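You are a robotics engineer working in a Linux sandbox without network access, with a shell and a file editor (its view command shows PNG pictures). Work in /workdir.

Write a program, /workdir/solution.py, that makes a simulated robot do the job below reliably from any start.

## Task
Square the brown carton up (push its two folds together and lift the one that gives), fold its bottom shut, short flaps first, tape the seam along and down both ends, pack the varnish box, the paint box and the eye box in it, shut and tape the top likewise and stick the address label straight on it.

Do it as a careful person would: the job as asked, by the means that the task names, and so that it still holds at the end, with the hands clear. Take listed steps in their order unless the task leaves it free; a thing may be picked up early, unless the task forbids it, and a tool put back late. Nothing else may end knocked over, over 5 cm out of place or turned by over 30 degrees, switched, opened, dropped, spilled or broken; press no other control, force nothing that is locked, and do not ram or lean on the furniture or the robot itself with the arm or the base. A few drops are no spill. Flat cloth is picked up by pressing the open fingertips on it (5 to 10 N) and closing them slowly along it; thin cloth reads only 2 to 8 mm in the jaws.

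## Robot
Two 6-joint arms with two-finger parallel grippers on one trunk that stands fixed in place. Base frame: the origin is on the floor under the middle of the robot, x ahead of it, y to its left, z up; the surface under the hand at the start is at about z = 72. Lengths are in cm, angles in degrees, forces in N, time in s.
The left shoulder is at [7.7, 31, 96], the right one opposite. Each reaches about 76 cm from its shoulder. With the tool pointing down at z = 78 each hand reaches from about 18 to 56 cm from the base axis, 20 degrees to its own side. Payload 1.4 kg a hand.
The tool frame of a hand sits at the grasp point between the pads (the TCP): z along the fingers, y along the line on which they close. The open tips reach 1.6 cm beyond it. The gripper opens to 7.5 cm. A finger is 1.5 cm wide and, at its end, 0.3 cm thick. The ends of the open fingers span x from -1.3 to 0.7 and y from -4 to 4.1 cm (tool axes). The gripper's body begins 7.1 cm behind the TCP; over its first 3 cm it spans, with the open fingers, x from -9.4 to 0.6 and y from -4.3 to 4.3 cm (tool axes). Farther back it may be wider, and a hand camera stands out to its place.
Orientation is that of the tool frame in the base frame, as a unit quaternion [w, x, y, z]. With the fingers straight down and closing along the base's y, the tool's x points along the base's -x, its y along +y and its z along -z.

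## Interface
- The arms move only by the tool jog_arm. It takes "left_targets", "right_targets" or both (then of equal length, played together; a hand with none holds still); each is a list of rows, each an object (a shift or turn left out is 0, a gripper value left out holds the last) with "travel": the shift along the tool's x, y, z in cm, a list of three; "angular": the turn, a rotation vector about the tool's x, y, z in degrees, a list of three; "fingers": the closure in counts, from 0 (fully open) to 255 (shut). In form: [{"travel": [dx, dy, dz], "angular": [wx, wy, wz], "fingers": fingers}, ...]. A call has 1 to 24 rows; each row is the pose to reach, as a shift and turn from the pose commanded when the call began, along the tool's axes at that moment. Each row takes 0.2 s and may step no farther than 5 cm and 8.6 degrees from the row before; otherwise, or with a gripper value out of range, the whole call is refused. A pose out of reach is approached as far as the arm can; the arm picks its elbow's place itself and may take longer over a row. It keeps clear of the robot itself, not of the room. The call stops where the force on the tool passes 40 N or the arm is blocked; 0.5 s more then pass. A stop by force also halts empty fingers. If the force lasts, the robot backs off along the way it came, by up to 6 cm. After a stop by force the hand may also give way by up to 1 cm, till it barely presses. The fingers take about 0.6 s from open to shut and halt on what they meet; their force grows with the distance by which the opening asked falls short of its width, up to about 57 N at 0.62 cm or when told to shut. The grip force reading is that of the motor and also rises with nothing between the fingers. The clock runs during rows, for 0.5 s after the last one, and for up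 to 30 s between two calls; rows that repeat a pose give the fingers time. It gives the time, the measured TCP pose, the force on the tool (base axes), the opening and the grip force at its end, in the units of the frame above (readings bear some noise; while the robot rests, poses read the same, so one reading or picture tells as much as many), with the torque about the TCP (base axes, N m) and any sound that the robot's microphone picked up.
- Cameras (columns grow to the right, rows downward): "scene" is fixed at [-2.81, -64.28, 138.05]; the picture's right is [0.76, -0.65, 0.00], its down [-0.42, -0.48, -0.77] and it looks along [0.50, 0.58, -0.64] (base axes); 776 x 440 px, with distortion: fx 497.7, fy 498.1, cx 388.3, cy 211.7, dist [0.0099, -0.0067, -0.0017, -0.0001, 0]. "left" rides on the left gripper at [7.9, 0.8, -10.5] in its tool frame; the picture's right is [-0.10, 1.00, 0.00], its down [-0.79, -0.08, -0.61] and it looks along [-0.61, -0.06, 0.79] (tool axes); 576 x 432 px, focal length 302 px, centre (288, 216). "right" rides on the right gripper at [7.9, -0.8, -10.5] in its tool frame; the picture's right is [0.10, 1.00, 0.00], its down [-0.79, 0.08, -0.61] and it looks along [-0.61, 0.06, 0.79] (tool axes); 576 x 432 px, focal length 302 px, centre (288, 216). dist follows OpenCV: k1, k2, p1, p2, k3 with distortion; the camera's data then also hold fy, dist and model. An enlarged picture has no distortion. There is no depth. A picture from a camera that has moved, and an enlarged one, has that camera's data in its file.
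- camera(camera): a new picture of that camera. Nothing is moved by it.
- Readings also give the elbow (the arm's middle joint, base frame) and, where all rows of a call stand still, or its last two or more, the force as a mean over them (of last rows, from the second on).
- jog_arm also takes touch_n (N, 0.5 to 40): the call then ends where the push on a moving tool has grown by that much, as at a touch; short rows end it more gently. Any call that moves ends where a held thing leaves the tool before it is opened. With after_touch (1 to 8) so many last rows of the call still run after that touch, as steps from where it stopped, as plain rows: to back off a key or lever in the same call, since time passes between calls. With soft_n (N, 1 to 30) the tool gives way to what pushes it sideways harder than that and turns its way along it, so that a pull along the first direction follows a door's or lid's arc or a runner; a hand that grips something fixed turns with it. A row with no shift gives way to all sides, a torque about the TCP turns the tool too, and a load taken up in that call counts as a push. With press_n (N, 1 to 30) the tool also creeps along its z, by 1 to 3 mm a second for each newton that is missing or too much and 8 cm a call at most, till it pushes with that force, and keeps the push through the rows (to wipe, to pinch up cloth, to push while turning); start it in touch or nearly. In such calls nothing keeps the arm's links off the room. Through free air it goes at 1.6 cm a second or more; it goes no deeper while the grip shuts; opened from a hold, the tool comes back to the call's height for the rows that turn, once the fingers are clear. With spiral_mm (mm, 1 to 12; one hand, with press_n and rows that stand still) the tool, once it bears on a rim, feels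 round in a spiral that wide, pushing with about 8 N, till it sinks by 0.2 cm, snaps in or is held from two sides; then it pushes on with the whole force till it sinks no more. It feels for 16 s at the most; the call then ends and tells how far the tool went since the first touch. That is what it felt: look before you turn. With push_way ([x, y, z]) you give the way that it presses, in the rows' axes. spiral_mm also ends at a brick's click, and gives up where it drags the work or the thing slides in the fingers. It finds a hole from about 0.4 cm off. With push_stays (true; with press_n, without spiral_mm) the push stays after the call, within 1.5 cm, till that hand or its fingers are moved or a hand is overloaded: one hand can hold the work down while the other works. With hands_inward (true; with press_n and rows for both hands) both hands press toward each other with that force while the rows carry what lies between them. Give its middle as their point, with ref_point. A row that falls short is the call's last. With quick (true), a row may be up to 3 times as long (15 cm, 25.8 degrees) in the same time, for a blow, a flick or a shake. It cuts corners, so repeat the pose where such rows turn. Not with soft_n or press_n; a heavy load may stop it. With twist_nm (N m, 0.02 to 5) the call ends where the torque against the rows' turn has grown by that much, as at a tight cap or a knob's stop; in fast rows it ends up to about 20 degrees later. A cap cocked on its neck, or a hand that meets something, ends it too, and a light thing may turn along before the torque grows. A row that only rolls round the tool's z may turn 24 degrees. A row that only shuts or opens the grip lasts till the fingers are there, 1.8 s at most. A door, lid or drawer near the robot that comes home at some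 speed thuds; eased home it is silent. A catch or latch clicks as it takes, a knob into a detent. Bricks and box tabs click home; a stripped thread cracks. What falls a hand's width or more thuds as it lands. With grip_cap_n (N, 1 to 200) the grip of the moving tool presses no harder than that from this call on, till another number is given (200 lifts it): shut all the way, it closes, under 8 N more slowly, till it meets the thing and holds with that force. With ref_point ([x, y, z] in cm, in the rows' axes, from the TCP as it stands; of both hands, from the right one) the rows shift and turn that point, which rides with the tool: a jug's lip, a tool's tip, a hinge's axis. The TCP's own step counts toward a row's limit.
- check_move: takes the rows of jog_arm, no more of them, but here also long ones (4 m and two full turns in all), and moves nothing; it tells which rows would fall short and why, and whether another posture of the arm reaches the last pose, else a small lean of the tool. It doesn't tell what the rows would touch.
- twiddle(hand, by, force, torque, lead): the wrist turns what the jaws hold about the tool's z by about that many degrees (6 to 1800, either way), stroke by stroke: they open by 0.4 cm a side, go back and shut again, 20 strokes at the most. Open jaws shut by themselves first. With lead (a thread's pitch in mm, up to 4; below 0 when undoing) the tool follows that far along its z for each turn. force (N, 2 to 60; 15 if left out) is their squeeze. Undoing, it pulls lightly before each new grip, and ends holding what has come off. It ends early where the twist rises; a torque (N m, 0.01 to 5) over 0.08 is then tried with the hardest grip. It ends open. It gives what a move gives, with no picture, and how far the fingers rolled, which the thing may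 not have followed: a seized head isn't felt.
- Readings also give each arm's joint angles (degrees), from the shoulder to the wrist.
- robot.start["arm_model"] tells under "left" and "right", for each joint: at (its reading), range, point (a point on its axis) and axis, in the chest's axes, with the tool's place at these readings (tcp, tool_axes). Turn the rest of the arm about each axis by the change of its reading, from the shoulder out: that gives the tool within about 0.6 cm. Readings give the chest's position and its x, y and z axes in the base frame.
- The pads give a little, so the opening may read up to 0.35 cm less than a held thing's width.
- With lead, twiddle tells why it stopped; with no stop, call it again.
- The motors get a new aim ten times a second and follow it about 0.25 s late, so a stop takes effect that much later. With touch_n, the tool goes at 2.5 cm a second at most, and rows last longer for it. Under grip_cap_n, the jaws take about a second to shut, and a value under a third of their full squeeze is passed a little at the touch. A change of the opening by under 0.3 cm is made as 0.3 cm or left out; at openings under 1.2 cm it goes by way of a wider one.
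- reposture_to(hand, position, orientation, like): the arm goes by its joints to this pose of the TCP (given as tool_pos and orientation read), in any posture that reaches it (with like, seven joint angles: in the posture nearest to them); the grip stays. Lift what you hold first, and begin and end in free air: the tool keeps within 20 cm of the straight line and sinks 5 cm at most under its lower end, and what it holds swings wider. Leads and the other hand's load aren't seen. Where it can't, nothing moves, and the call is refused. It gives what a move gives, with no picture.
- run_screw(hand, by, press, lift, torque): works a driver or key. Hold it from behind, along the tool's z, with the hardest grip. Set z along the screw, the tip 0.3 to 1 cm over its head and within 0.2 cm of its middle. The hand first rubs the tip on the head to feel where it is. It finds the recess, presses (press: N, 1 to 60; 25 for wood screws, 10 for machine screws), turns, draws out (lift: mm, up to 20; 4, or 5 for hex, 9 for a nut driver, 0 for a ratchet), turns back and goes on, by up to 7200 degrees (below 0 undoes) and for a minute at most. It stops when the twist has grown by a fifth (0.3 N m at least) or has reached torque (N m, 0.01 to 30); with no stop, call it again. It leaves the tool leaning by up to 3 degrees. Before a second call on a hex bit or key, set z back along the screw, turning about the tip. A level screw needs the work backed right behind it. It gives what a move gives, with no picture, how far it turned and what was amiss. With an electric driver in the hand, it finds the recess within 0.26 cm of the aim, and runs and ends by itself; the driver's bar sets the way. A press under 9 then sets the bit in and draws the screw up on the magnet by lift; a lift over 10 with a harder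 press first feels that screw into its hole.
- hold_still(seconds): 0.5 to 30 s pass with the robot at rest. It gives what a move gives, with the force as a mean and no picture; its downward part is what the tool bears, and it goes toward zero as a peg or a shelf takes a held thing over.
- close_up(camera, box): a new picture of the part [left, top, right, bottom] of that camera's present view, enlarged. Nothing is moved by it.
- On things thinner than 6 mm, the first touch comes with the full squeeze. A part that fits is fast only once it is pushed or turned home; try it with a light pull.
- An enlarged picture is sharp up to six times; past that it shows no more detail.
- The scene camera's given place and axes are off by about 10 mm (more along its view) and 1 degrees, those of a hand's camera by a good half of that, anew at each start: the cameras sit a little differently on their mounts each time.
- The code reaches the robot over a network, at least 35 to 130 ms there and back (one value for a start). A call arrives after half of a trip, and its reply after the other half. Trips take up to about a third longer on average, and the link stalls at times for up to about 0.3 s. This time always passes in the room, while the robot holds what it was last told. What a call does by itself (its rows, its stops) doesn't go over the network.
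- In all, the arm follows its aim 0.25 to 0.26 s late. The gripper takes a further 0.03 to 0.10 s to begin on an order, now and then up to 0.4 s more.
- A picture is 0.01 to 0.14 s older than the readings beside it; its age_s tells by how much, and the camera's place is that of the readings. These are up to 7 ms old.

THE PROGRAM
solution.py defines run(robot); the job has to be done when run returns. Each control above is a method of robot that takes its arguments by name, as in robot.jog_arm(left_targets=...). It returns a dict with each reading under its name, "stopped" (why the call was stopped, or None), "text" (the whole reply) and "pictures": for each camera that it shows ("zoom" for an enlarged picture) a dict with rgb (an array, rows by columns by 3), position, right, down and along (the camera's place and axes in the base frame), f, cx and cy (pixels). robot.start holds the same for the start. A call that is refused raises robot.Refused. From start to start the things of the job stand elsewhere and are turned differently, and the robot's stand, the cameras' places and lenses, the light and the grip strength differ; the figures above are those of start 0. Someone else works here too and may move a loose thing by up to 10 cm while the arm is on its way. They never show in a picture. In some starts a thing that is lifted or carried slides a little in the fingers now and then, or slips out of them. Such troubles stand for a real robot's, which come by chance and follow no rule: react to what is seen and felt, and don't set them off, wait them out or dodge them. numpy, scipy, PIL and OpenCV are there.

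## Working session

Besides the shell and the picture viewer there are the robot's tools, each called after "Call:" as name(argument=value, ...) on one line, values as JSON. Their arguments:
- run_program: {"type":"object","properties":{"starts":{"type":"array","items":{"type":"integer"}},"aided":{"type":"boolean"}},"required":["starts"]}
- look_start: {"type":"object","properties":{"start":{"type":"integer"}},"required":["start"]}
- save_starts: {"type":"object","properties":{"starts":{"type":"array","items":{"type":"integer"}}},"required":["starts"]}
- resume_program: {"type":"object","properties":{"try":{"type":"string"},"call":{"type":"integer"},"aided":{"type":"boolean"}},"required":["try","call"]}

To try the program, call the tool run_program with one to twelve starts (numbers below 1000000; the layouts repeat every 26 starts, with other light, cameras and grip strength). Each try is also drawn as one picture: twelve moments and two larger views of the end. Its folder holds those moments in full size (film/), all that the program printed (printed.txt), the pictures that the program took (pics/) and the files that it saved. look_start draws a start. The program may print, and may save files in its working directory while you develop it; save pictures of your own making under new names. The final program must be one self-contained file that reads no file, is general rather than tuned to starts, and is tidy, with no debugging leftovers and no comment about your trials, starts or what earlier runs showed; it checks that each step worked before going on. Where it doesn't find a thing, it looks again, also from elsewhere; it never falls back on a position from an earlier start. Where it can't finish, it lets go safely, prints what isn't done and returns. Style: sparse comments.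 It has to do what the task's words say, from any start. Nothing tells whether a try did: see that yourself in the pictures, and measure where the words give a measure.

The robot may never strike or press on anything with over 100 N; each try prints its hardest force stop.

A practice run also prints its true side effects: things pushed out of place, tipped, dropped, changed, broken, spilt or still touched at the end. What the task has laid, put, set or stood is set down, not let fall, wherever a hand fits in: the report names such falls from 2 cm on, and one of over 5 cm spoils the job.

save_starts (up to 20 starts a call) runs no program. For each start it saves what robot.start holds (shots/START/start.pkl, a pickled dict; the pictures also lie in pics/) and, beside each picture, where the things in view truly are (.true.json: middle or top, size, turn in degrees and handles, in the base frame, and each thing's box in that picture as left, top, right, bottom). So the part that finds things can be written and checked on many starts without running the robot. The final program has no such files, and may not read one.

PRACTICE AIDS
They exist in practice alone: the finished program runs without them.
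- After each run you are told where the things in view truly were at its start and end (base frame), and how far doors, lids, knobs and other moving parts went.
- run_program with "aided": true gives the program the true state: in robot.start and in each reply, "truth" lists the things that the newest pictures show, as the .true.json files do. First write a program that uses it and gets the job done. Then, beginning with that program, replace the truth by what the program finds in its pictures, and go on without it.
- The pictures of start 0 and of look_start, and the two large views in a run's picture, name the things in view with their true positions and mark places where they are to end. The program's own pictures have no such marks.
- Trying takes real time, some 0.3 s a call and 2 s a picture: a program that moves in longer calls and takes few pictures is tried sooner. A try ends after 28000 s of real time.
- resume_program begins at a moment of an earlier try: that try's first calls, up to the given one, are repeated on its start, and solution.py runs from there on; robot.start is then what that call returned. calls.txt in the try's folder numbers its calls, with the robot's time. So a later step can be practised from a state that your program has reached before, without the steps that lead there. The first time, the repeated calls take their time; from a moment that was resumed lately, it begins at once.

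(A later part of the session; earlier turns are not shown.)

```bash
cd /workdir && cat src/d_sight.py src/e_fit.py
```

```text
# ------------------------------------------------------------------- sight

def corners(low, high):
    return vec(*grid(*zip(low, high)))


def arm_hulls(hand, q, gap):
    """Point sets whose hulls cover the gripper, and those that cover the rest of the arm."""
    T, at, ways = chain(hand, q)
    finger = np.concatenate([corners((-1.5, -0.25, 1), (0.9, 0.55, 1.85)), corners((-5, -0.25, -5), (0.9, 2.9, -4)), corners((-9.5, -0.25, -7), (0.9, 2, -6))])
    gripper = [(finger + Y * gap / 2) * (1, s, 1) for s in (-1, 1)] + [corners((-10, -5.5, -10), (1.6, 5.5, -6.3))]
    rods = [(apply(T, a), apply(T, b), r) for a, b, r in BODY_RODS[3:]] + link_rods(hand, at, ways) + [(at[0] - 6 * Z, at[2], 5.0)]
    return [apply(T, P) for P in gripper], [rod_hull(*rod) for rod in rods]


def rod_hull(a, b, radius):
    T, half, _ = rod_block(a, b, 0)
    return apply(inv(T), corners(-half - radius, half + radius))


class View:
    """A picture without distortion, the pose of its camera, where the robot hides the room, and from what depth on big things do."""

    def __init__(self, camera, picture, arms):
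        self.camera, self.f, self.centre = camera, picture['f'], vec(picture['cx'], picture['cy']) - 0.5
        self.rgb = np.ascontiguousarray(picture['rgb'], np.uint8)
        if picture.get('dist') is not None:
            lens = lambda fy: np.array([[self.f, 0, self.centre[0]], [0, fy, self.centre[1]], [0, 0, 1]])
            self.rgb = cv2.undistort(self.rgb, lens(picture['fy']), np.asarray(picture['dist'], float), None, lens(self.f))
        self.reported = pose(picture['position'], Rotation.from_matrix(np.transpose([picture[k] for k in ('right', 'down', 'along')])).as_matrix())
        self.arms = {h: (arm.angles, arm.gap, arm.load) for h, arm in arms.items()}
        if camera in HANDS:
            self.mount = inv(arms[camera].reported) @ self.reported

    def place(self, mounts, screens=()):
        given, error = mounts[self.camera]
        self.pose = self.reported @ error
        if self.camera in HANDS:
            self.q = ideal_inverse(self.camera, self.reported @ inv(given))[0]
            self.pose = forward(self.camera, self.q) @ given @ error
        hulls = [corners((-27, -42, 86), (13, 42, 90.5))]
        for h, (q, gap, load) in self.arms.items():
            gripper, rest = arm_hulls(h, q, gap)
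            hulls += gripper + rest * (h != self.camera) + [rod_hull(*apply(forward(h, q), [a, b]), r) for a, b, r in load]
        self.free, self.screen = self.cover(hulls) == 0, np.full(self.rgb.shape[:2], np.inf, np.float32)
        for P in screens:
            self.screen = np.where(self.cover([P]), np.minimum(self.screen, self.project(P.mean(0))[1] + 6), self.screen)
        return self

    def project(self, P):
        d = (P - self.pose[:3, 3]) @ self.pose[:3, :3]
        return d[..., :2] / np.maximum(d[..., 2:], 0.5) * self.f + self.centre, d[..., 2]

    def cover(self, hulls):
        mask = np.zeros(self.rgb.shape[:2], np.uint8)
        for P in hulls:
            px, depth = self.project(np.concatenate([P, ((P + P[:, None]) / 2).reshape(-1, 3)]))
            if (depth > 1).any():
                cv2.fillConvexPoly(mask, cv2.convexHull(px[depth > 1].round().astype(np.int32)), 1)
        return mask

    def sample(self, image, P):
        """The image's values at these points, and which of them are in view."""
        px, depth = self.project(P)
        size = vec(*self.free.shape[::-1]) - 1
        u, v = np.moveaxis(np.clip(px, 0, size).round().astype(int), -1, 0)
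        return image[v, u], self.free[v, u] & (depth > 1) & (depth < self.screen[v, u]) & ((px >= 0) & (px <= size)).all(-1)


# ------------------------------------------------------------- calibration

ARM_SPREAD = np.repeat([1, 2.5, 1.5, 1, 0.5, 0.5], 3)
SPREAD = np.concatenate([ARM_SPREAD, ARM_SPREAD, (1, 1, 1.5, 1, 1, 1)])


def features(view):
    keep = cv2.erode(view.free.astype(np.uint8), np.ones((9, 9), np.uint8))
    points, looks = cv2.SIFT_create(1500, contrastThreshold=0.02, enable_precise_upscale=True).detectAndCompute(cv2.cvtColor(view.rgb, cv2.COLOR_RGB2GRAY), keep)
    if len(points) < 2:
        return np.tile(Z, (2, 1)), np.zeros((2, 128), np.float32)
    xy = (np.array([p.pt for p in points]) - view.centre) / view.f
    return unit(vec(*xy.T, 1)), np.sqrt(looks / looks.sum(1, keepdims=True))


def matches(A, B, first, second, slack, ratio):
    """Features of two pictures that look alike and fit the cameras' poses A and B."""
    t, a, b = unit(A[:3, 3] - B[:3, 3]), first[0] @ A[:3, :3].T, second[0] @ B[:3, :3].T
    possible = (np.abs(unit(np.cross(t, a)) @ b.T) < slack) & (b @ t > (a @ t)[:, None] - slack)
    D = np.where(possible, 2 - 2 * first[1] @ second[1].T, 4)
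    i, j, (best, next_best) = np.arange(len(D)), D.argmin(1), np.partition(D, 1, 1)[:, :2].T
    i = i[(D.argmin(0)[j] == i) & (best < ratio ** 2 * next_best) & (best < 0.3)]
    if slack > 0.05 and len(i) >= 10:
        rays = first[0][i], second[0][j[i]]
        agree = cv2.findEssentialMat(*(r[:, :2] / r[:, 2:] for r in rays), EYE, cv2.RANSAC, 0.999, 1 / 300)[1]
        i = i[:0] if agree is None else i[agree[:, 0] > 0]
    i = i[:len(i) * (len(i) >= 10)]
    return i, j[i]


def triangulate(C, rays, track, weights):
    """The points that the rays of each track meet in, and the rays' misses in pixels."""
    way, eye = np.einsum('nij,nj->ni', C[:, :3, :3], rays), C[:, :3, 3]
    across, near = EYE - way[:, :, None] * way[:, None], np.ones(len(way))
    total = coo_matrix((weights, (track, np.arange(len(way))))).tocsr()
    for _ in range(2):
        A = (total @ (across.reshape(-1, 9) * near[:, None])).reshape(-1, 3, 3) + 1e-10 * EYE
        points = np.linalg.solve(A, (total @ (np.einsum('nij,nj->ni', across, eye) * near[:, None]))[..., None])[..., 0]
        d = np.einsum('nji,nj->ni', C[:, :3, :3], points[track] - eye)
        near = 1 / np.maximum((d * d).sum(1), 100)
    return points, (d[:, :2] / np.maximum(d[:, 2:], 5) - rays[:, :2] / rays[:, 2:]) * 300


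def calibrate(views, mounts):
    """Bundle adjustment of the arms' and cameras' errors. Gives the points that were seen."""
    found = [features(v) for v in views]
    first = np.cumsum([0] + [len(rays) for rays, _ in found])
    owner, rays = np.repeat(np.arange(len(views)), np.diff(first)), np.concatenate([rays for rays, _ in found])
    reported = np.array([v.reported for v in views])

    def adopt(x):
        mounts['scene'] = None, motion(x[-6:])
        C = reported @ mounts['scene'][1]
        for h, y in zip(HANDS, x[:-6].reshape(2, -1)):
            ERRORS[h] = pose(SHOULDER[h]) @ motion(y[6:12]) @ pose(-SHOULDER[h]), y[:6]
            mounts[h] = mounts[h][0], motion(y[12:])
            own = [v.camera == h for v in views]
            C[own] = forward(h, np.array([v.q for v in views if v.camera == h])) @ mounts[h][0] @ mounts[h][1]
        return C

    x = 0 * SPREAD
    for slack, ratio, scales in ((0.25, 0.8, (30, 20, 12, 8, 5, 3, 2)), (0.012, 0.7, (3, 2, 1.5, 1)), (0.006, 0.7, (1.5, 1, 1))):
        C = adopt(x)
        links = np.concatenate([np.array(matches(C[i], C[j], found[i], found[j], slack, ratio)) + first[[i, j], None]
                                for i in range(len(views)) for j in range(i) if norm(C[i, :3, 3] - C[j, :3, 3]) > 3], 1)
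        label = connected_components(coo_matrix((np.ones(links.shape[1]), tuple(links)), (first[-1],) * 2), directed=False)[1]
        length, distinct = np.bincount(label), np.bincount(np.unique(label * 100 + owner) // 100)
        keep = ((length == distinct) & (length >= 2 + (slack < 0.05)))[label]
        if keep.sum() < 200:
            raise Halt('the cameras see too little to calibrate the arms')
        track, weights = np.unique(label[keep], return_inverse=True)[1], np.ones(keep.sum())
        for scale in scales:
            solve = lambda x: triangulate(adopt(x)[owner[keep]], rays[keep], track, weights ** (slack < 0.05))
            for _ in range(3):
                weights = (1 + (norm(solve(x)[1]) / scale) ** 2) ** -(1.0 + (scale < 2))
            points, miss = solve(x)
            w = np.repeat(np.sqrt(weights), 2) / scale
            J = np.stack([(solve(x + d)[1] - miss).ravel() * w * 1000 for d in np.eye(len(x)) / 1000], 1)
            x = x - np.linalg.solve(J.T @ J + np.diag(SPREAD ** -2.0), J.T @ (miss.ravel() * w) + x / SPREAD ** 2)
    adopt(x)
    return points[np.bincount(track, weights) > 2.5]


# ----------------------------------------------------------- model fitting

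# Log red over green, log blue over green and log brightness, against the table's grey; then their spreads.
COLOURS = dict(card=(0.21, -0.33, -0.2, 0.06, 0.09, 0.5), purple=(0.22, 0.45, -0.1, 0.12, 0.2, 0.5), salmon=(0.38, -0.17, 0.05, 0.1, 0.07, 0.4),
               teal=(-0.55, 0.03, -0.1, 0.22, 0.05, 0.5), red=(0.95, -0.15, -0.6, 0.2, 0.15, 0.5), orange=(0.45, -0.75, -0.4, 0.12, 0.2, 0.5),
               white=(0.02, -0.06, 0.5, 0.06, 0.08, 0.14), dark=(-0.04, 0.03, -1.1, 0.12, 0.12, 0.35), grey=(0, 0, -0.1, 0.06, 0.08, 0.25),
               wall=(0.07, -0.24, 0.35, 0.04, 0.08, 0.3), floor=(0.08, -0.38, -0.4, 0.04, 0.1, 0.4), green=(-0.19, -0.18, -0.1, 0.06, 0.07, 0.4),
               blue=(-0.28, 0.17, -0.1, 0.08, 0.06, 0.4), shade=(0.3, -0.55, -1.5, 0.06, 0.1, 0.45))


def tones(rgb):
    L = np.log(rgb.astype(np.float32) + 6)
    return np.stack([L[..., 0] - L[..., 1], L[..., 2] - L[..., 1], L.mean(-1)], -1)


def table_grey(views):
    points = vec(*grid(np.arange(30, 64, 1.5), np.arange(-66, 36, 1.5), [TABLE]))
    seen = np.concatenate([values[ok] for values, ok in (v.sample(tones(v.rgb), points) for v in views)])
    grey = np.median(seen, 0) * Z
    for reach in (0.2, 0.12, 0.08):
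        near = seen[norm((seen - grey) * (1, 1, 0.2)) < reach]
        grey = np.median(near, 0) if len(near) > 20 else grey
    return grey.astype(np.float32)


def likeness(tone, colours, unsure=''):
    """From 1 where a pixel has one of the colours to -1 where it has another, but 0 for the unsure ones."""
    cost = {n: (((tone - np.float32(c[:3])) / np.float32(c[3:])) ** 2).sum(-1) for n, c in COLOURS.items()}
    own = np.min([cost.pop(n) for n in colours.split()], 0)
    rival = np.minimum(np.min(list(cost.values()), 0), 14)
    odds = np.clip((rival - own) / 4, -1, 1)
    for n in unsure.split():
        odds = np.where(cost[n] <= rival, np.maximum(odds, 0), odds)
    return odds


class Patch:
    """The part of a view round some points, at about `grain` cm a pixel, ready to score outlines against."""

    def __init__(self, view, points, colours, grain):
        px, depth = view.project(points)
        self.view, self.zoom = view, max(1, round(grain * view.f / max(np.median(depth), 10)))
        size = np.array(view.free.shape[::-1])
        self.low = np.clip(px.min(0) - 6, 0, size - 4 * self.zoom).astype(int)
        self.size = np.maximum((np.minimum(px.max(0) + 6, size) - self.low) // self.zoom, 4).astype(int)
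        (u0, v0), (u1, v1) = self.low, self.low + self.size * self.zoom
        shrink = lambda image: cv2.resize(image[v0:v1, u0:u1].astype(np.float32), self.size, interpolation=cv2.INTER_AREA)
        tone, free = tones(cv2.GaussianBlur(shrink(view.rgb), (0, 0), 0.6)), shrink(view.free & (view.screen > np.median(depth))) > 0.99
        self.cm = self.zoom * np.median(depth) / view.f
        self.odds = [(likeness(tone - view.grey, *c) * free).astype(np.float32) for c in colours]
        self.free, self.edges = free.astype(np.float32), []
        for axis in (0, 1):
            step = norm(np.diff(tone, axis=axis))
            step = step / (0.02 + cv2.GaussianBlur(step, (0, 0), 2.5))
            self.edges.append((step - cv2.GaussianBlur(step, (0, 0), 5) - 0.1) * (free[1:] & free[:-1] if axis == 0 else free[:, 1:] & free[:, :-1]))

    def drawn(self, faces, ranks):
        """Maps of face numbers for N sets of faces. Faces seen from behind come first, then those seen from outside."""
        px = ((self.view.project(faces)[0] - self.low + 0.5) / self.zoom - 0.5) * 16
        facing = np.sign((np.cross(faces[:, :, 1] - faces[:, :, 0], faces[:, :, 2] - faces[:, :, 1]) * (self.view.pose[:3, 3] - faces[:, :, 0])).sum(-1))
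        for polygons, order in zip(np.clip(px, -1e6, 1e6).round().astype(np.int32), np.argsort(facing * ranks, 1).tolist()):
            ids = np.zeros(self.size[::-1], np.uint8)
            for k in order:
                cv2.fillConvexPoly(ids, cv2.convexHull(polygons[k]), k + 1, cv2.LINE_8, 4)
            yield ids

    def score(self, parts):
        total = lambda image, mask: cv2.sumElems(cv2.copyTo(image, mask))[0]
        return sum(np.array([total(odds, ids) * self.cm ** 2 + 0.5 * self.cm * (total(self.edges[0], ids[1:] ^ ids[:-1]) + total(self.edges[1], ids[:, 1:] ^ ids[:, :-1]))
                             for ids in self.drawn(*part)]) for odds, part in zip(self.odds, parts))

    def areas(self, parts):
        """How many square cm of a model are in view, and the sum of their likeness."""
        masks = [next(self.drawn(*part)) > 0 for part in parts]
        return sum(vec(self.free[m].sum(), odds[m].sum()) for m, odds in zip(masks, self.odds)) * self.cm ** 2


def fit(views, model, colours, guess, spread, grains=(0.6, 0.15), tries=300, scan=()):
    """The parameters with which a model best matches the views, the area of it in view and its mean likeness there."""
    rng = np.random.default_rng(0)
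    guess, spread = np.array(guess, float), np.array(spread, float)
    best, cloud = guess, guess + spread * rng.uniform(-2, 2, (tries, len(guess)))
    for grain in grains:
        points = np.concatenate([faces.reshape(-1, 3) for faces, _ in model(cloud[:100])])
        points = np.concatenate([points + d for d in corners((-1, -1, -1), (1, 1, 1))])
        patches = [Patch(v, points, colours, grain) for v in views]

        def scores(P):
            parts = model(P)
            return sum(p.score(parts) for p in patches) - 0.5 * (((P - guess) / np.maximum(spread, 1e-9)) ** 2).sum(1)

        for turn in range(8):
            cloud = np.concatenate([cloud, [best]])
            elite = cloud[np.argsort(-scores(cloud))[:14]]
            best = elite[0]
            if turn == 3:
                for k in scan:
                    row = np.tile(best, (41, 1))
                    row[1:, k] = guess[k] + spread[k] * np.linspace(-2, 2, 40)
                    moved = row[scores(row).argmax()] - best
                    best, elite = best + moved, elite + moved
            a, b = elite[rng.integers(0, 14, (2, 70))]
            cloud = elite[rng.integers(0, 3 + 4 * (turn < 2), 70)] + rng.uniform(0.2, 0.9, (70, 1)) * (a - b)
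            cloud += rng.normal(size=cloud.shape) * np.minimum(spread, 6 * grain * 0.7 ** turn * steps(model, best)) * rng.uniform(0, 0.5, (70, 1))
        cloud = best + rng.normal(size=cloud.shape) * np.minimum(spread, 0.7 * grain * steps(model, best))
    area, like = sum(p.areas(model(best[None])) for p in patches)
    return best, area, like / max(area, 1)


def steps(model, x):
    """For each parameter, the change that moves the model's outline by 1 cm."""
    moves = [norm(faces[:-1] - faces[-1]).max((1, 2)) for faces, _ in model(x + np.eye(len(x) + 1, len(x)) * 0.01)]
    return 0.01 / np.maximum(np.max(moves, 0), 1e-6)


def showing(views, point, count):
    """The views that show the surroundings of a point best."""
    around = point + corners((-3, -3, 0), (3, 3, 2))
    worth = [v.sample(v.free, around)[1].mean() ** 2 * v.f * (v.pose[2, 3] - point[2]) / norm(v.pose[:3, 3] - point) ** 2 for v in views]
    return [views[i] for i in np.argsort(worth)[::-1][:count] if worth[i] > 0]


def locate(views, colour, height, radius, ruled_out=()):
    """The places on the table where the views agree most on a colour, the likeliest first."""
    points = vec(*np.meshgrid(np.arange(10.0, 82), np.arange(-80.0, 55), indexing='ij'), TABLE + height)
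    votes, seen = np.zeros((2,) + points.shape[:2])
    for v in views:
        tone, ok = v.sample(tones(v.rgb) - v.grey, points)
        votes, seen = votes + ok * (likeness(tone, *colour) + 0.5), seen + ok
    votes = cv2.GaussianBlur(votes / (seen + 0.5) * (distance(points[:, :, None], 0, ruled_out) > 0), (0, 0), radius)
    peaks = (votes == cv2.dilate(votes, np.ones((4 * radius + 1,) * 2, np.uint8))) & (votes >= votes.max() - 0.6 * abs(votes.max()))
    return points[peaks][np.argsort(-votes[peaks])[:3]]


# ------------------------------------------------------------------ shapes

def placed(T, faces):
    return faces @ np.swapaxes(T[:, None, :3, :3], -1, -2) + T[:, None, None, :3, 3]


def cuboid(low, high):
    return corners(low, high)[np.array([(0, 1, 3, 2), (4, 6, 7, 5), (0, 4, 5, 1), (2, 3, 7, 6), (0, 2, 6, 4), (1, 5, 7, 3)])]


def tape_roll():
    """The tape on its way to the roller, the roll, and the roll's face."""
    around, across = np.arange(0, 360, 7.5), np.tile((0.6, 5.3), 24)
    ring = 3.4 + 5.45 * cos(around), 0.8 + 5.45 * sin(around)
    return np.array([vec(np.repeat((2.6, 14.1), 24), np.repeat((-4.6, -6.25), 24), across), vec(*ring, across), vec(*ring, 5.3)])


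def bound(low, high):
    return pose((vec(*low) + high) / 2), vec(*high) - low


class Thing:
    """A rigid thing, in a frame on the table under it: coloured parts to know it by, and bounds to keep off."""

    def __init__(self, name, low, high, parts=(), sign=None, yaws=None, bounds=None, **handling):
        self.name, self.low, self.high, self.sign, self.yaws = name, vec(*low), vec(*high), sign, yaws
        vars(self).update(handling)
        self.bounds = bounds or [bound(low, high)]
        self.faces, self.colours = [p[0] for p in parts], [p[1:] for p in parts]
        self.area = sum(max(cv2.contourArea(cv2.convexHull(face[:, :2].astype(np.float32))) for face in faces) for faces in self.faces)
        self.at = None

    def model(self, frames):
        return lambda P: [(placed(frames(P), faces), 1 + np.arange(len(faces)) / 99) for faces in self.faces]

    def blocks(self):
        return [block(self.at @ T, size) for T, size in self.bounds]

    @property
    def outline(self):
        return apply(self.at, corners(self.low, self.high))

    def gaps(self, frames, blocks):
        """How far it would stand from the blocks in each of these frames."""
        outline = vec(*grid(*(np.linspace(a, b, math.ceil((b - a) / 2.5) + 1) for a, b in zip(self.low[:2], self.high[:2])), [self.high[2] / 2]))
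        return distance(apply(frames[:, None], outline), 0, blocks)

    def match(self, views, frames, guess, spread, least, **options):
        P, area, like = fit(views, self.model(frames), self.colours, guess, spread, **options)
        self.quality = area, like
        found = area > 0.4 * self.area and like > least
        if found:
            self.at = frames(P[None])[0]
        return found

    def find(self, views, others=(), lift=0.0, spot=None):
        """Look for it all over the table. True if it was found."""
        part, (x, y, height), radius = self.sign
        frames = lambda P: flat(P[:, 0], P[:, 1], P[:, 2], TABLE + P[:, 3]) @ pose(vec(-x, -y, 0))
        least = 0.2
        for spot in locate(views, self.colours[part], height, radius, others) if spot is None else [spot]:
            shown = showing(views, spot, 7)
            if shown and self.match(shown, frames, (*spot[:2], self.yaws[0], 0), (radius / 2, radius / 2, self.yaws[1] / 2, lift), least):
                least = self.quality[1]
        return least > 0.2

    def track(self, views):
        """Look for it near where it was."""
        last = self.at
        return self.match(views, lambda P: last @ flat(*P.T, 0), (0, 0, 0), (1.5, 1.5, 8), 0.25)


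def box(name, colour, *size):
    low, high = vec(-size[0] / 2, -size[1] / 2, 0), vec(size[0] / 2, size[1] / 2, size[2])
    rods = [(vec(1.5 - size[0] / 2, 0, size[2] / 2), vec(size[0] / 2 - 1.5, 0, size[2] / 2), size[1] / 2 + 0.3)]
    return Thing(name, low, high, [(cuboid(low, high), colour, 'white wall')], (0, (0, 0, size[2] * 0.7), 2), (0, 90),
                 width=size[1], opening=size[1] + 2.4, grip_height=max(2.6, size[2] - 1.1), squeeze=10, weight=0.5, rods=rods)


GUN_RODS = [(vec(3.4, 0.8, 2.9), vec(1.6, 0.4, 2.9), 2.9), (vec(-14.5, -1.7, 2.9), vec(-2.5, -1.7, 2.9), 1.9), (vec(8, -2.5, 2.9), vec(13, -4.5, 2.9), 2.6),
            *((vec(3.4 + 3 * cos(a), 0.8 + 3 * sin(a), 2.9), vec(3.4 + 3 * cos(a + 120), 0.8 + 3 * sin(a + 120), 2.9), 2.9) for a in (0, 120, 240))]


def things():
    slope = pose(vec(-9.65, 0, 0), rot(Y, 26.8))
    found = [Thing('flat carton', (-12.55, -18.1, 0), (12.55, 18.1, 1.2), [(cuboid((-12.55, -18.1, 0), (12.55, 18.1, 1.05)), 'card')], (0, (0, 0, 1), 8), (0, 50)),
             Thing('leaflet', (-9.65, -21, 0), (9.65, 21, 26.5), [(apply(slope, cuboid((0, -21, 0), (0, 21, 29.7))[:1]), 'white', 'card wall orange shade')],
                   (0, (-3, 0, 13), 8), (0, 30), [(slope @ pose(vec(3, 0, 13)), (9, 43, 34))]),
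             Thing('label feeder', (-8.3, -6, 0), (5.9, 6, 7.5), [(cuboid((-8.3, -3.8, 7.5), (3.1, 3.8, 7.5))[5:], 'white', 'grey dark'),
                                                                 (cuboid((-5, -6, 0), (5.9, 6, 7.3)), 'dark', 'white')], (1, (0, 0, 3), 4), (0, 50)),
             Thing('tape gun', (-15.35, -6.25, 0), (15.35, 6.25, 5.8), [(cuboid((-15.35, -2.8, 1), (-2.5, -0.65, 4.7)), 'red'), (tape_roll(), 'orange', 'red shade')],
                   (1, (3.4, 0.8, 3), 4), (0, 180), [bound((-15.35, -3, 0), (-2, -0.5, 4.8)), bound((-2, -4.7, 0), (8.9, 6.25, 5.8)), bound((8, -6.25, 0), (15.35, -1, 5.8))],
                   width=2.16, opening=5.5, squeeze=200, weight=5.4, rods=GUN_RODS),
             box('varnish box', 'purple', 10.5, 4.3, 4.3), box('paint box', 'salmon', 9, 5, 3.2), box('eye box', 'teal', 6.2, 4, 2.8)]
    return {t.name: t for t in found}


def table_edges(views):
    """The x of the table's front edge and the y of its left one, by their wooden trim."""
    xs, ys = np.arange(10, 62, 0.5), np.arange(-60, 56, 0.5)
    points = vec(*np.meshgrid(xs, ys, indexing='ij'), TABLE)
    wood, seen = np.zeros((2, len(xs), len(ys)))
    for v in views:
        tone, ok = v.sample(tones(v.rgb) - v.grey, points)
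        wood, seen = wood + ok * np.clip((tone[..., 0] - tone[..., 1]) / 0.6, 0, 1), seen + ok
    wood = wood / np.maximum(seen, 1)
    front = (wood[:-3] - wood[3:])[:66, ys < 25].mean(1).argmax()
    left = (wood[:, 3:] - wood[:, :-3])[front + 6:front + 40, ys[3:] > 20].mean(0).argmax()
    return xs[front] - 0.5, 21 + left / 2


def levelling(places):
    """The motion that brings the plane through the things' feet to the table's height."""
    middle = places.mean(0)
    A = np.concatenate([vec(1, *(places - middle)[:, :2].T), np.diag([0, 12, 12])])
    rise, by_x, by_y = np.linalg.lstsq(A, np.r_[places[:, 2] - TABLE, 0, 0, 0], rcond=None)[0]
    return pose(middle) @ motion(vec(0, 0, -rise, *np.degrees([-by_y, by_x, 0]))) @ pose(-middle)


# Each wall's upper crease: its place from the middle of the tube, the way inward, and half its length.
HINGES = dict(near=(-7.7, 0, 5.1, 0, 10.5), far=(7.7, 0, 5.1, 180, 10.5), left=(0, 10.7, 4.7, -90, 7.5), right=(0, -10.7, 4.7, 90, 7.5))
FLAP = 7.5


@dataclass(frozen=True)
class Carton:
    """The opened carton. It stands on its lower flaps, or lies with its upper flaps toward the robot. Flap angles count from open."""
    x: float
    y: float
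    yaw: float
    skew: float = 0.0
    near: float = 0.0
    far: float = 0.0
    left: float = 0.0
    right: float = 0.0
    lower: float = 0.0
    lying: bool = False

    @property
    def at(self):
        return flat(self.x, self.y, self.yaw)

    @property
    def middle(self):
        if self.lying:
            return self.at @ pose(vec(0, 0, 0.35 + 7.5 * cos(self.skew)), rot(Y, -90))
        return self.at @ pose(vec(0, 0, 5.3 if self.lower else 12.6))

    @property
    def rim(self):
        return self.middle @ pose(5.1 * Z)

    @property
    def outline(self):
        return np.concatenate([apply(T, corners(-half, half)) for name in HINGES for T, half, _ in self.panels(name)])

    def hinge(self, name):
        """A frame on a flap's crease, with x inward and z along the open flap."""
        x, y, z, inward, _ = HINGES[name]
        return self.middle @ flat(x * cos(self.skew), y + x * sin(self.skew), inward + self.skew * (x == 0), z)

    def panels(self, name):
        """A wall and its two flaps, each as the frame of its middle, its half sizes and its rank in the drawing order."""
        H, (_, _, z, _, half) = self.hinge(name), HINGES[name]
        rank = 1 + (name not in HANDS)
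        return [(H @ pose(-z * Z), vec(0, half + 0.3, z), 3),
                (H @ spin(Y, getattr(self, name)) @ pose(FLAP / 2 * Z), vec(0, half - 0.4, FLAP / 2), rank),
                (H @ pose(-2 * z * Z) @ spin(Y, -self.lower) @ pose(-FLAP / 2 * Z), vec(0, half - 0.4, FLAP / 2), rank)]

    def blocks(self, flaps=HINGES):
        return [block(T, 2 * half + 0.4 * X) for name in HINGES for k, (T, half, _) in enumerate(self.panels(name)) if k != 1 or name in flaps]

    def flap_blocks(self, but):
        return [block(T, 2 * half + 0.4 * X) for T, half, _ in (self.panels(name)[1] for name in HINGES if name != but)]

    def fitted(self, views, spreads):
        """The carton with these of its numbers fitted to the views, its mean likeness there and its area in view."""
        quad = np.array([(0, -1, -1), (0, -1, 1), (0, 1, 1), (0, 1, -1)])

        def model(P):
            panels = [p for name in HINGES for p in replace(self, **dict(zip(spreads, P.T))).panels(name)]
            return [(np.stack([apply(T[:, None], quad * half - 0.15 * X) for T, half, _ in panels], 1), np.array([rank + k / 99 for k, (_, _, rank) in enumerate(panels)]))]

        P, area, like = fit(views, model, [('card shade', 'orange white purple teal')], [getattr(self, n) for n in spreads], list(spreads.values()), (0.7, 0.35, 0.18),
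                            scan=[k for k, n in enumerate(spreads) if n in HINGES])
        return replace(self, **dict(zip(spreads, P))), like * (area > 150), area
```

```bash
cd /workdir && cat src/f_world.py src/g_move.py
```

```text
# --------------------------------------------------------------- the world

# Joint angles from which a hand's camera looks over the table with the arm well above it.
SURVEY = [(55, -50, 150, 44, 114, 81), (20, -45, 125, 45, 76, 99), (-1, 30, 70, 70, 36, 89), (-12, 42, 45, 79, 45, 94), (17, 33, 47, 73, 111, -83),
          (20, 9, 80, 76, 91, -87), (36, 1, 142, -13, 129, -65), (-18, -6, 136, 12, 31, -58), (-33, -11, 140, 30, 38, -55), (10, -15, 110, 60, 90, 10),
          (-25, -10, 105, 65, 90, -10)]
REST = vec(-35, -25, 110, 70, 90, 0)
UNSEEN = [block(pose(vec(60, 0, 76)), (100, 200, 14)), block(pose(vec(80, 0, 86)), (60, 200, 28)), block(pose(vec(80, 0, 80)), (72, 200, 20))]
GAZE = pose(vec(7.9, 0, -10.5), rot(Y, -17))
BOXES = ('varnish box', 'paint box', 'eye box')


class World(Rig):
    """The robot with what it knows of the table."""

    def __init__(self, robot):
        super().__init__(robot)
        self.things, self.carton = things(), None
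        self.gun, self.feeder, self.flat = (self.things[n] for n in ('tape gun', 'label feeder', 'flat carton'))
        self.boxes = [self.things[n] for n in BOXES]

    def shot(self, camera):
        return View(camera, self.call('camera', camera=camera)['pictures'][camera], self.arms)

    def picture(self, camera):
        view = self.shot(camera).place(self.mounts, [t.outline for t in (self.carton, self.feeder) if t and t.at is not None])
        view.grey = self.greys[camera]
        return view

    def clutter(self, *but):
        """Everything on the table except the opened carton, and what lies on the next table."""
        return [b for t in self.things.values() if t.at is not None and t not in but for b in t.blocks()] + [block(flat(50, self.side + 44, 0), (100, 60, 10))]

    def obstacles(self, *but):
        return self.clutter(*but) + (self.carton.blocks() if self.carton else [])

    def ruled_out(self, thing):
        return self.obstacles(thing) + [block(pose(vec(self.edge - 50, 0, TABLE)), (98, 300, 60))]

    def park(self, hand):
        self.travel(hand, forward(hand, REST), self.obstacles())

    def bring(self, goals, gaps):
        """The hands to their poses, in an order in which neither is in the other's way."""
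        room = {h: clearance(h, inverse(h, T)[0], gaps[h], self.other(h)) for h, T in goals.items()}
        order = sorted(goals, key=room.get, reverse=True)
        if room[order[0]] < 2:
            self.park(OTHER[order[0]])
        for h in order:
            self.travel(h, goals[h], self.obstacles(), gaps[h])

    def survey(self):
        """Calibrate the arms by the cameras and find the things of the job."""
        views = []
        self.travel('left', forward('left', REST), UNSEEN)
        for h in ('right', 'left'):
            for q in SURVEY:
                self.travel(h, forward(h, vec(*q)), UNSEEN)
                views.append(self.shot(h))
            self.travel(h, forward(h, REST), UNSEEN)
        views.append(self.shot('scene'))
        own = {c: [v for v in views if v.camera == c] for c in (*HANDS, 'scene')}
        self.mounts = dict({h: (own[h][0].mount, pose()) for h in HANDS}, scene=(None, pose()))
        points = calibrate([v.place(self.mounts) for v in views], self.mounts)
        self.greys = {c: table_grey([v.place(self.mounts) for v in own[c]]) for c in own}
        for v in views:
            v.grey = self.greys[v.camera]
        self.edge, self.side = table_edges(views)
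        high = points[(np.abs(points - vec(72, -15, 90.5)) < (28, 45, 9.5)).all(1)]
        for name, thing in self.things.items():
            spot = np.median(high, 0) if name == 'leaflet' and len(high) > 5 else None
            if not thing.find(views, self.ruled_out(thing), 0.6, spot):
                self.search(thing, 0.6)
        level = levelling(np.array([t.at[:3, 3] for n, t in self.things.items() if n != 'leaflet']))
        ERRORS.update({h: (level @ base, zero) for h, (base, zero) in ERRORS.items()})
        self.mounts['scene'] = None, inv(views[-1].reported) @ level @ views[-1].pose
        for thing in self.things.values():
            T = level @ thing.at
            thing.at = flat(*T[:2, 3], heading(T[:3, 0]))

    def gaze(self, hand, target, avoid, height=60, away=38, side=None):
        """A pose from which the hand's camera sees the target past the fingers."""
        way, rise, roll, far = grid(np.arange(0, 360, 20), np.arange(15, 90, 10), np.arange(0, 360, 30), (away, away + 5))
        out = rot(Z, way) @ rot(Y, -rise) @ X
        poses = pose(target + far[:, None] * out, axes(-out, -Z + 0 * out) @ rot(Z, roll)) @ inv(GAZE)
        q = inverse(hand, poses)[0]
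        off = wrap(way - heading(SHOULDER[hand] - target)) / 30 if side is None else wrap(way - side) / 12
        cost = ((rise - height) / 12) ** 2 + (off * cos(rise)) ** 2 + (q[:, 5] / 50) ** 2
        return poses[self.choose(hand, poses[:, None], cost + joint_steps(self.arms[hand].q, q) / 20, 7.5, avoid, margin=5)]

    def search(self, thing, lift=0.0):
        """Look for a thing from more and more places."""
        views, thing.at = [self.picture('scene')], None
        for x, y in ((42, 14), (42, -48), (42, -16), (50, 28), (52, -2), (30, 22), (30, -5), (52, -58)):
            hand = HANDS[y < -10]
            self.park(OTHER[hand])
            self.travel(hand, self.gaze(hand, vec(x, y, TABLE), self.obstacles() + UNSEEN[:1], 70), self.obstacles())
            views.append(self.picture(hand))
            if thing.find(views, self.ruled_out(thing), lift):
                return
        raise Halt(f'the {thing.name} is not to be found')

    def views_of(self, target):
        """Pictures of a place by all three cameras."""
        sight = lambda eye, radius: [rod_block(eye + unit(target - eye) * 6, target, radius)]
        avoid = self.obstacles() + sight(vec(-3, -64, 138), 4)
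        right = self.gaze('right', target, avoid, 78)
        left = self.gaze('left', target, avoid + swept('right', [right], 7.5) + sight(apply(right, GAZE[:3, 3]), 5), 50)
        self.bring(dict(left=left, right=right), dict(left=0, right=0))
        return [self.picture(c) for c in (*HANDS, 'scene')]

    def look(self, *flaps, rivals=()):
        """Measure the carton, with those of its flaps that may have moved. It may also stand as one of the rivals."""
        for reach in (1, 2, 3.5):
            if reach != 2:
                views = self.views_of(self.carton.middle[:3, 3] + 4 * Z)
            spreads = dict(x=1.5 * reach, y=1.5 * reach, yaw=5 * reach, **dict.fromkeys(flaps, 22))
            if not self.carton.lower and self.carton.near < 80:
                spreads.update(skew=6 * reach)
            carton, like, _ = max((c.fitted(views, spreads) for c in (self.carton, *rivals)), key=lambda found: found[1] * found[2])
            moved = apart(carton.at, self.carton.at)[0]
            if like > 0.5:
                self.carton = carton
                if moved < 2.5 * reach:
                    return carton
        if like > 0.5:
            return carton
        raise Halt('the carton is not where it should be')

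    def glance(self):
        """Follow a small move of the carton with the cameras where they are. True if it has hardly moved."""
        last = self.carton
        carton, like, _ = last.fitted([self.picture(c) for c in (*HANDS, 'scene')], dict(x=2, y=2, yaw=4))
        if like > 0.5:
            self.carton = carton
        return norm(vec(*apart(self.carton.at, last.at)) / (1.5, 6)) < 1


# ----------------------------------------------------------- moving things

END = vec(-0.3, 0, 1.6)


def side_grips(tilt, way, place):
    """Grips across a thing's y, the camera toward its +x or -x and raised by the tilt."""
    return pose(place, axes(vec(way * sin(tilt), 0, -cos(tilt)), vec(way, 0, 0)))


def tip_grips(hand, pitch, lean, roll):
    """Orientations in which the edge of the closed fingertips lies flat on an end wall."""
    return rot(Y, pitch - 90) @ rot(X, -SIDE[hand] * lean) @ DOWN @ rot(Z, roll)


TURN = 82  # the hands' share of a quarter turn; the table does the rest
TURN_KEYS = {h: np.array([tip_at(vec(0, y * SIDE[h], z), tip_grips(h, pitch, 41, 0), END) for z, pitch in ((7.85, 24), (12.6, 106), (11.6, 24), (6.3, 106)) for y in (11, 14.5)]) for h in HANDS}


class Mover(World):
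    def go(self, hand, T, gap=None, pace=1.0):
        """Travel, while the other hand is idle."""
        if clearance(hand, inverse(hand, T)[0], 7.5, self.other(hand), load=self.arms[hand].load) < 5:
            self.park(OTHER[hand])
        self.travel(hand, T, self.obstacles(), gap, pace)

    def still_there(self, hand, thing):
        """Check a thing's place from where the hand is. True if it lies about as expected."""
        expected, views = thing.at, [self.picture(hand), self.picture('scene')]
        if not thing.track(views) and not thing.find(views, self.ruled_out(thing)):
            self.search(thing)
            return False
        d, a = apart(expected, thing.at)
        return d < 2 and a < 12

    def awkward(self, hand, thing, frames, grips):
        """For each of these frames of a thing, the cost of taking it there by the easiest grip."""
        q, cost = strain(hand, shifted((frames[:, None] @ grips)[:, :, None], vec(0, 0, (0, 7))))
        near = cost < OUT_OF_REACH
        if near.any():
            cost[near] += crowding(clearance(hand, q[near], thing.opening, self.obstacles(thing)).min(1), 2.5)
        return cost.min(1)

    def pick(self, hand, thing, grips, cost, onward):
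        """Lift a thing by the best of the grips, each of which has poses to reach later on. Gives its number."""
        arm, opening = self.arms[hand], thing.opening
        for _ in range(6):
            poses = (thing.at @ grips)[:, None]
            paths = np.concatenate([shifted(poses, 7 * Z), poses, onward], 1)
            i = self.choose(hand, paths, cost, opening, self.clutter(thing), self.carton.blocks() if self.carton else ())
            arm.empty()
            self.go(hand, paths[i, 0], opening)
            if not self.still_there(hand, thing):
                continue
            T = thing.at @ grips[i]
            self.line({hand: shifted(T, 4 * Z)})
            self.line({hand: T}, step=1.3, rest=1)
            if arm.tip[2] < apply(T, TIP)[2] + 1:
                self.grip(hand, 0, 6, grip_cap_n=thing.squeeze)
                if abs(arm.gap - thing.width) < 0.7:
                    arm.take(thing, grips[i])
                    thing.at = None
                    self.line({hand: shifted(T, 6 * Z)}, step=1.2)
                    return i
                self.grip(hand, opening)
            self.line({hand: shifted(T, 7 * Z)})
        raise Halt(f'the {thing.name} cannot be picked up')

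    def release(self, hand, goal, rise=6.0):
        """Lower the held thing the last bit, let go and rise."""
        arm = self.arms[hand]
        thing, T = arm.held, goal @ arm.grip
        self.line({hand: T}, step=1.2)
        self.line({hand: T}, {hand: -(arm.weight + 2) * Z}, rest=2)
        thing.at = flat(*goal[:2, 3], heading(goal[:3, 0]), goal[2, 3])
        arm.empty()
        self.line({hand: T}, gaps={hand: thing.width + 1.4}, rest=2)
        self.line({hand: shifted(T, rise * Z)}, step=1.5)

    def put(self, hand, goal):
        self.go(hand, shifted(goal @ self.arms[hand].grip, 5 * Z), pace=0.7)
        self.release(hand, goal)

    def shift(self, hand, thing, grips, cost, goals, goal_cost):
        """Move a thing to the best of the goals."""
        gaps = thing.gaps(goals, self.obstacles(thing))
        goal_cost = goal_cost + np.maximum(4.5 - gaps, 0) ** 2 + OUT_OF_REACH * (gaps < 1)
        i, j = grid(np.arange(len(grips)), np.argsort(goal_cost)[:500])
        onward = (goals[j] @ grips[i])[:, None]
        k = self.pick(hand, thing, grips[i], cost[i] + goal_cost[j], np.concatenate([shifted(onward, 5 * Z), onward], 1))
        self.put(hand, goals[j[k]])

    def slide(self, thing, goal, spots):
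        """Slide a thing over the table under the fingertips. Each hand presses on one of its spots, the earlier the better."""
        frames, Rs, paths, avoid = np.array([thing.at, goal]), leanings(np.arange(0, 41, 10)), {}, self.obstacles(thing)
        for h, points in spots.items():
            i, j = grid(np.arange(len(Rs)), np.arange(len(points)))
            down = frames @ tip_at(points[j], Rs[i], END)[:, None]
            options = np.concatenate([shifted(down[:, :1], 5 * Z), down, shifted(down[:, 1:], 5 * Z)], 1)
            paths[h] = options[self.choose(h, options, norm(Rs[i, :, 2] - unit(vec(0.3, -0.3 * SIDE[h], -1))) * 5 + np.abs(Rs[i, 1, 0]) + j, 0, avoid)]
            self.arms[h].point, avoid = END, avoid + swept(h, paths[h][1:3])
        at = lambda k: {h: path[k] for h, path in paths.items()}
        self.bring(at(0), dict.fromkeys(paths, 0))
        self.line(at(1), dict.fromkeys(paths, -4 * Z), step=1.5, rest=1)
        pull = {h: -4 * Z + 2 * unit(apply(p[2], END) - apply(p[1], END) - 0.1 * Z) for h, p in paths.items()}
        for _ in range(3):
            self.line(at(2), pull, step=1, rest=1)
            pull = {h: pull[h] + 2 * (apply(paths[h][2], END) - self.arms[h].tip) * (1, 1, 0) for h in paths}
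        self.line(at(2), dict.fromkeys(paths, -2 * Z))
        self.line(at(3), step=1.5)
        thing.at = goal

    def box_places(self):
        goals = flat(*grid(np.arange(self.edge + 5, 60, 2), np.arange(-4, self.side + 7, 2), np.arange(0, 360, 30)))
        return goals, np.maximum(goals[:, 1, 3] + 4 - self.side, 0) / 4

    def shift_box(self, box, goals, goal_cost):
        """Move a box with the left hand. One that lies too close to something is drawn out first."""
        tilt, way, along = grid(np.arange(-40, 31, 10), (-1, 1), np.linspace(-1, 1, 3) * (box.high[0] - 2))
        grips = side_grips(tilt, way, vec(along, 0, box.grip_height))
        for _ in range(2):
            q, room = inverse('left', shifted((box.at @ grips)[:, None], vec(0, 0, (0, 3, 7))))
            if (clearance('left', q, box.opening, self.obstacles(box)).min(1) - 9 * (room.min(1) < 3)).max() > 1.2:
                break
            moves = vec(*grid(np.arange(-8, 9), np.arange(-8, 9), [0]))
            ends, halfway = (box.gaps(shifted(box.at, t * moves), self.obstacles(box)) for t in (1, 0.4))
            cost = norm(moves) / 2 - np.minimum(ends, 5) - np.minimum(halfway, 2) + np.maximum(self.edge + 5 - box.at[0, 3] - moves[:, 0], 0)
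            self.slide(box, shifted(box.at, moves[cost.argmin()]), dict(left=vec(0, (0, -1, 1), box.high[2])))
        self.shift('left', box, grips, (tilt / 25) ** 2 + (along / 1.5) ** 2, goals, goal_cost)

    def clear(self, zone):
        """Set the boxes that lie in the zone aside. Gives how many were moved."""
        for moved in range(6):
            blocking = [b for b in self.boxes if b.at is not None and b.gaps(b.at[None], zone)[0] < 0]
            if not blocking:
                return moved
            box = max(blocking, key=lambda b: b.gaps(b.at[None], self.obstacles(b))[0])
            goals, cost = self.box_places()
            d, a = apart(goals, box.at)
            self.shift_box(box, goals, cost + (d / 15) ** 2 + (a / 120) ** 2 + OUT_OF_REACH * (box.gaps(goals, zone) < 1.5))
        raise Halt('the boxes stay in the way')

    def station(self, x, y, yaw, size, keys, load=()):
        """The place nearest to this one where the carton has that much room and the hands reach the key poses."""
        dx, dy, turn = grid(np.arange(0, 8), np.arange(-10, 13), np.arange(-15, 16, 3))
        frames, fixed = flat(x + dx, y + dy, yaw + turn), self.clutter(self.flat, *self.boxes)
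        gaps = Thing('space', (-size[0], -size[1], 0), (*size, 8)).gaps(frames, fixed)
        cost = (dx / 2) ** 2 + (dy / 4) ** 2 + (turn / 8) ** 2 + 2 * np.maximum(2 - gaps, 0) ** 2
        i = best_path({h: frames[:, None] @ poses for h, poses in keys.items()}, cost, 0, fixed, load=load, margin=1.5)[0]
        return dict(x=x + dx[i], y=y + dy[i], yaw=yaw + turn[i])

    def carry(self, goal, bias=0.0):
        """Move the carton between two fingertips. Between lying and standing, its near side is turned up. A bias skews it to the left."""
        start = self.carton
        turn = TURN * (start.lying != goal.lying)
        t = np.linspace(0, 1, 2 + int(max(turn / 2.5, abs(goal.yaw - start.yaw) / 3, norm(vec(goal.x - start.x, goal.y - start.y)) / 1.5)))
        outline = apply(inv(start.middle), start.outline)
        tilts = spin(Y, turn * t - 90 * start.lying)
        heights = 1.15 + turn / 60 - apply(tilts[:, None], outline)[..., 2].min(1)
        frames = flat(*np.linspace((start.x, start.y, start.yaw), (goal.x, goal.y, goal.yaw), len(t)).T, TABLE + heights) @ tilts
        frames = np.concatenate([[start.middle], frames, [pose(goal.middle[:3, 3] - 0.2 * Z, frames[-1, :3, :3])]])
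        balance = (start.lower - start.near) / 90 if turn else 1.8
        points = {h: apply(inv(start.middle) @ start.hinge(h), vec(-0.4, -bias, balance - 4.7)) for h in HANDS}
        grips = {}
        for h in HANDS:
            pitch, lean, roll = grid(np.arange(0, 120, 2), np.arange(29, 56, 6), (0, 180))
            local = tip_at(points[h], start.middle[:3, :3].T @ start.at[:3, :3] @ tip_grips(h, pitch, lean, roll), END)[:, None]
            keys = frames[np.linspace(0, len(frames) - 1, 6).astype(int)]
            paths = np.concatenate([keys @ local, keys[[0, -1]] @ shifted(local, 3.5 * SIDE[h] * Y)], 1)
            self.arms[h].point = END
            grips[h] = local[self.choose(h, paths, ((lean - 41) / 6) ** 2, 0, self.clutter(), margin=1.5), 0]
        at = lambda M, out=0.0: {h: M @ shifted(grips[h], out * SIDE[h] * Y) for h in HANDS}
        squeeze = lambda M, lift: {h: 7 * M[:3, :3] @ unit(points[OTHER[h]] - points[h]) + lift * Z for h in HANDS}
        self.bring(at(frames[0], 3.5), dict(left=0, right=0))
        self.line(at(frames[0]), step=1)
        self.line(at(frames[0]), squeeze(frames[0], 0), rest=1)
        if self.follow({h: [(at(M)[h], squeeze(M, 0.6)[h]) for M in frames[1:-1]] for h in HANDS}):
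            self.line(at(frames[-1]), squeeze(frames[-1], -0.8), step=0.8, rest=2)
        self.line(at(frames[-1]), rest=1)
        self.line(at(frames[-1], 3.5), step=1.2)
        self.carton = goal
```

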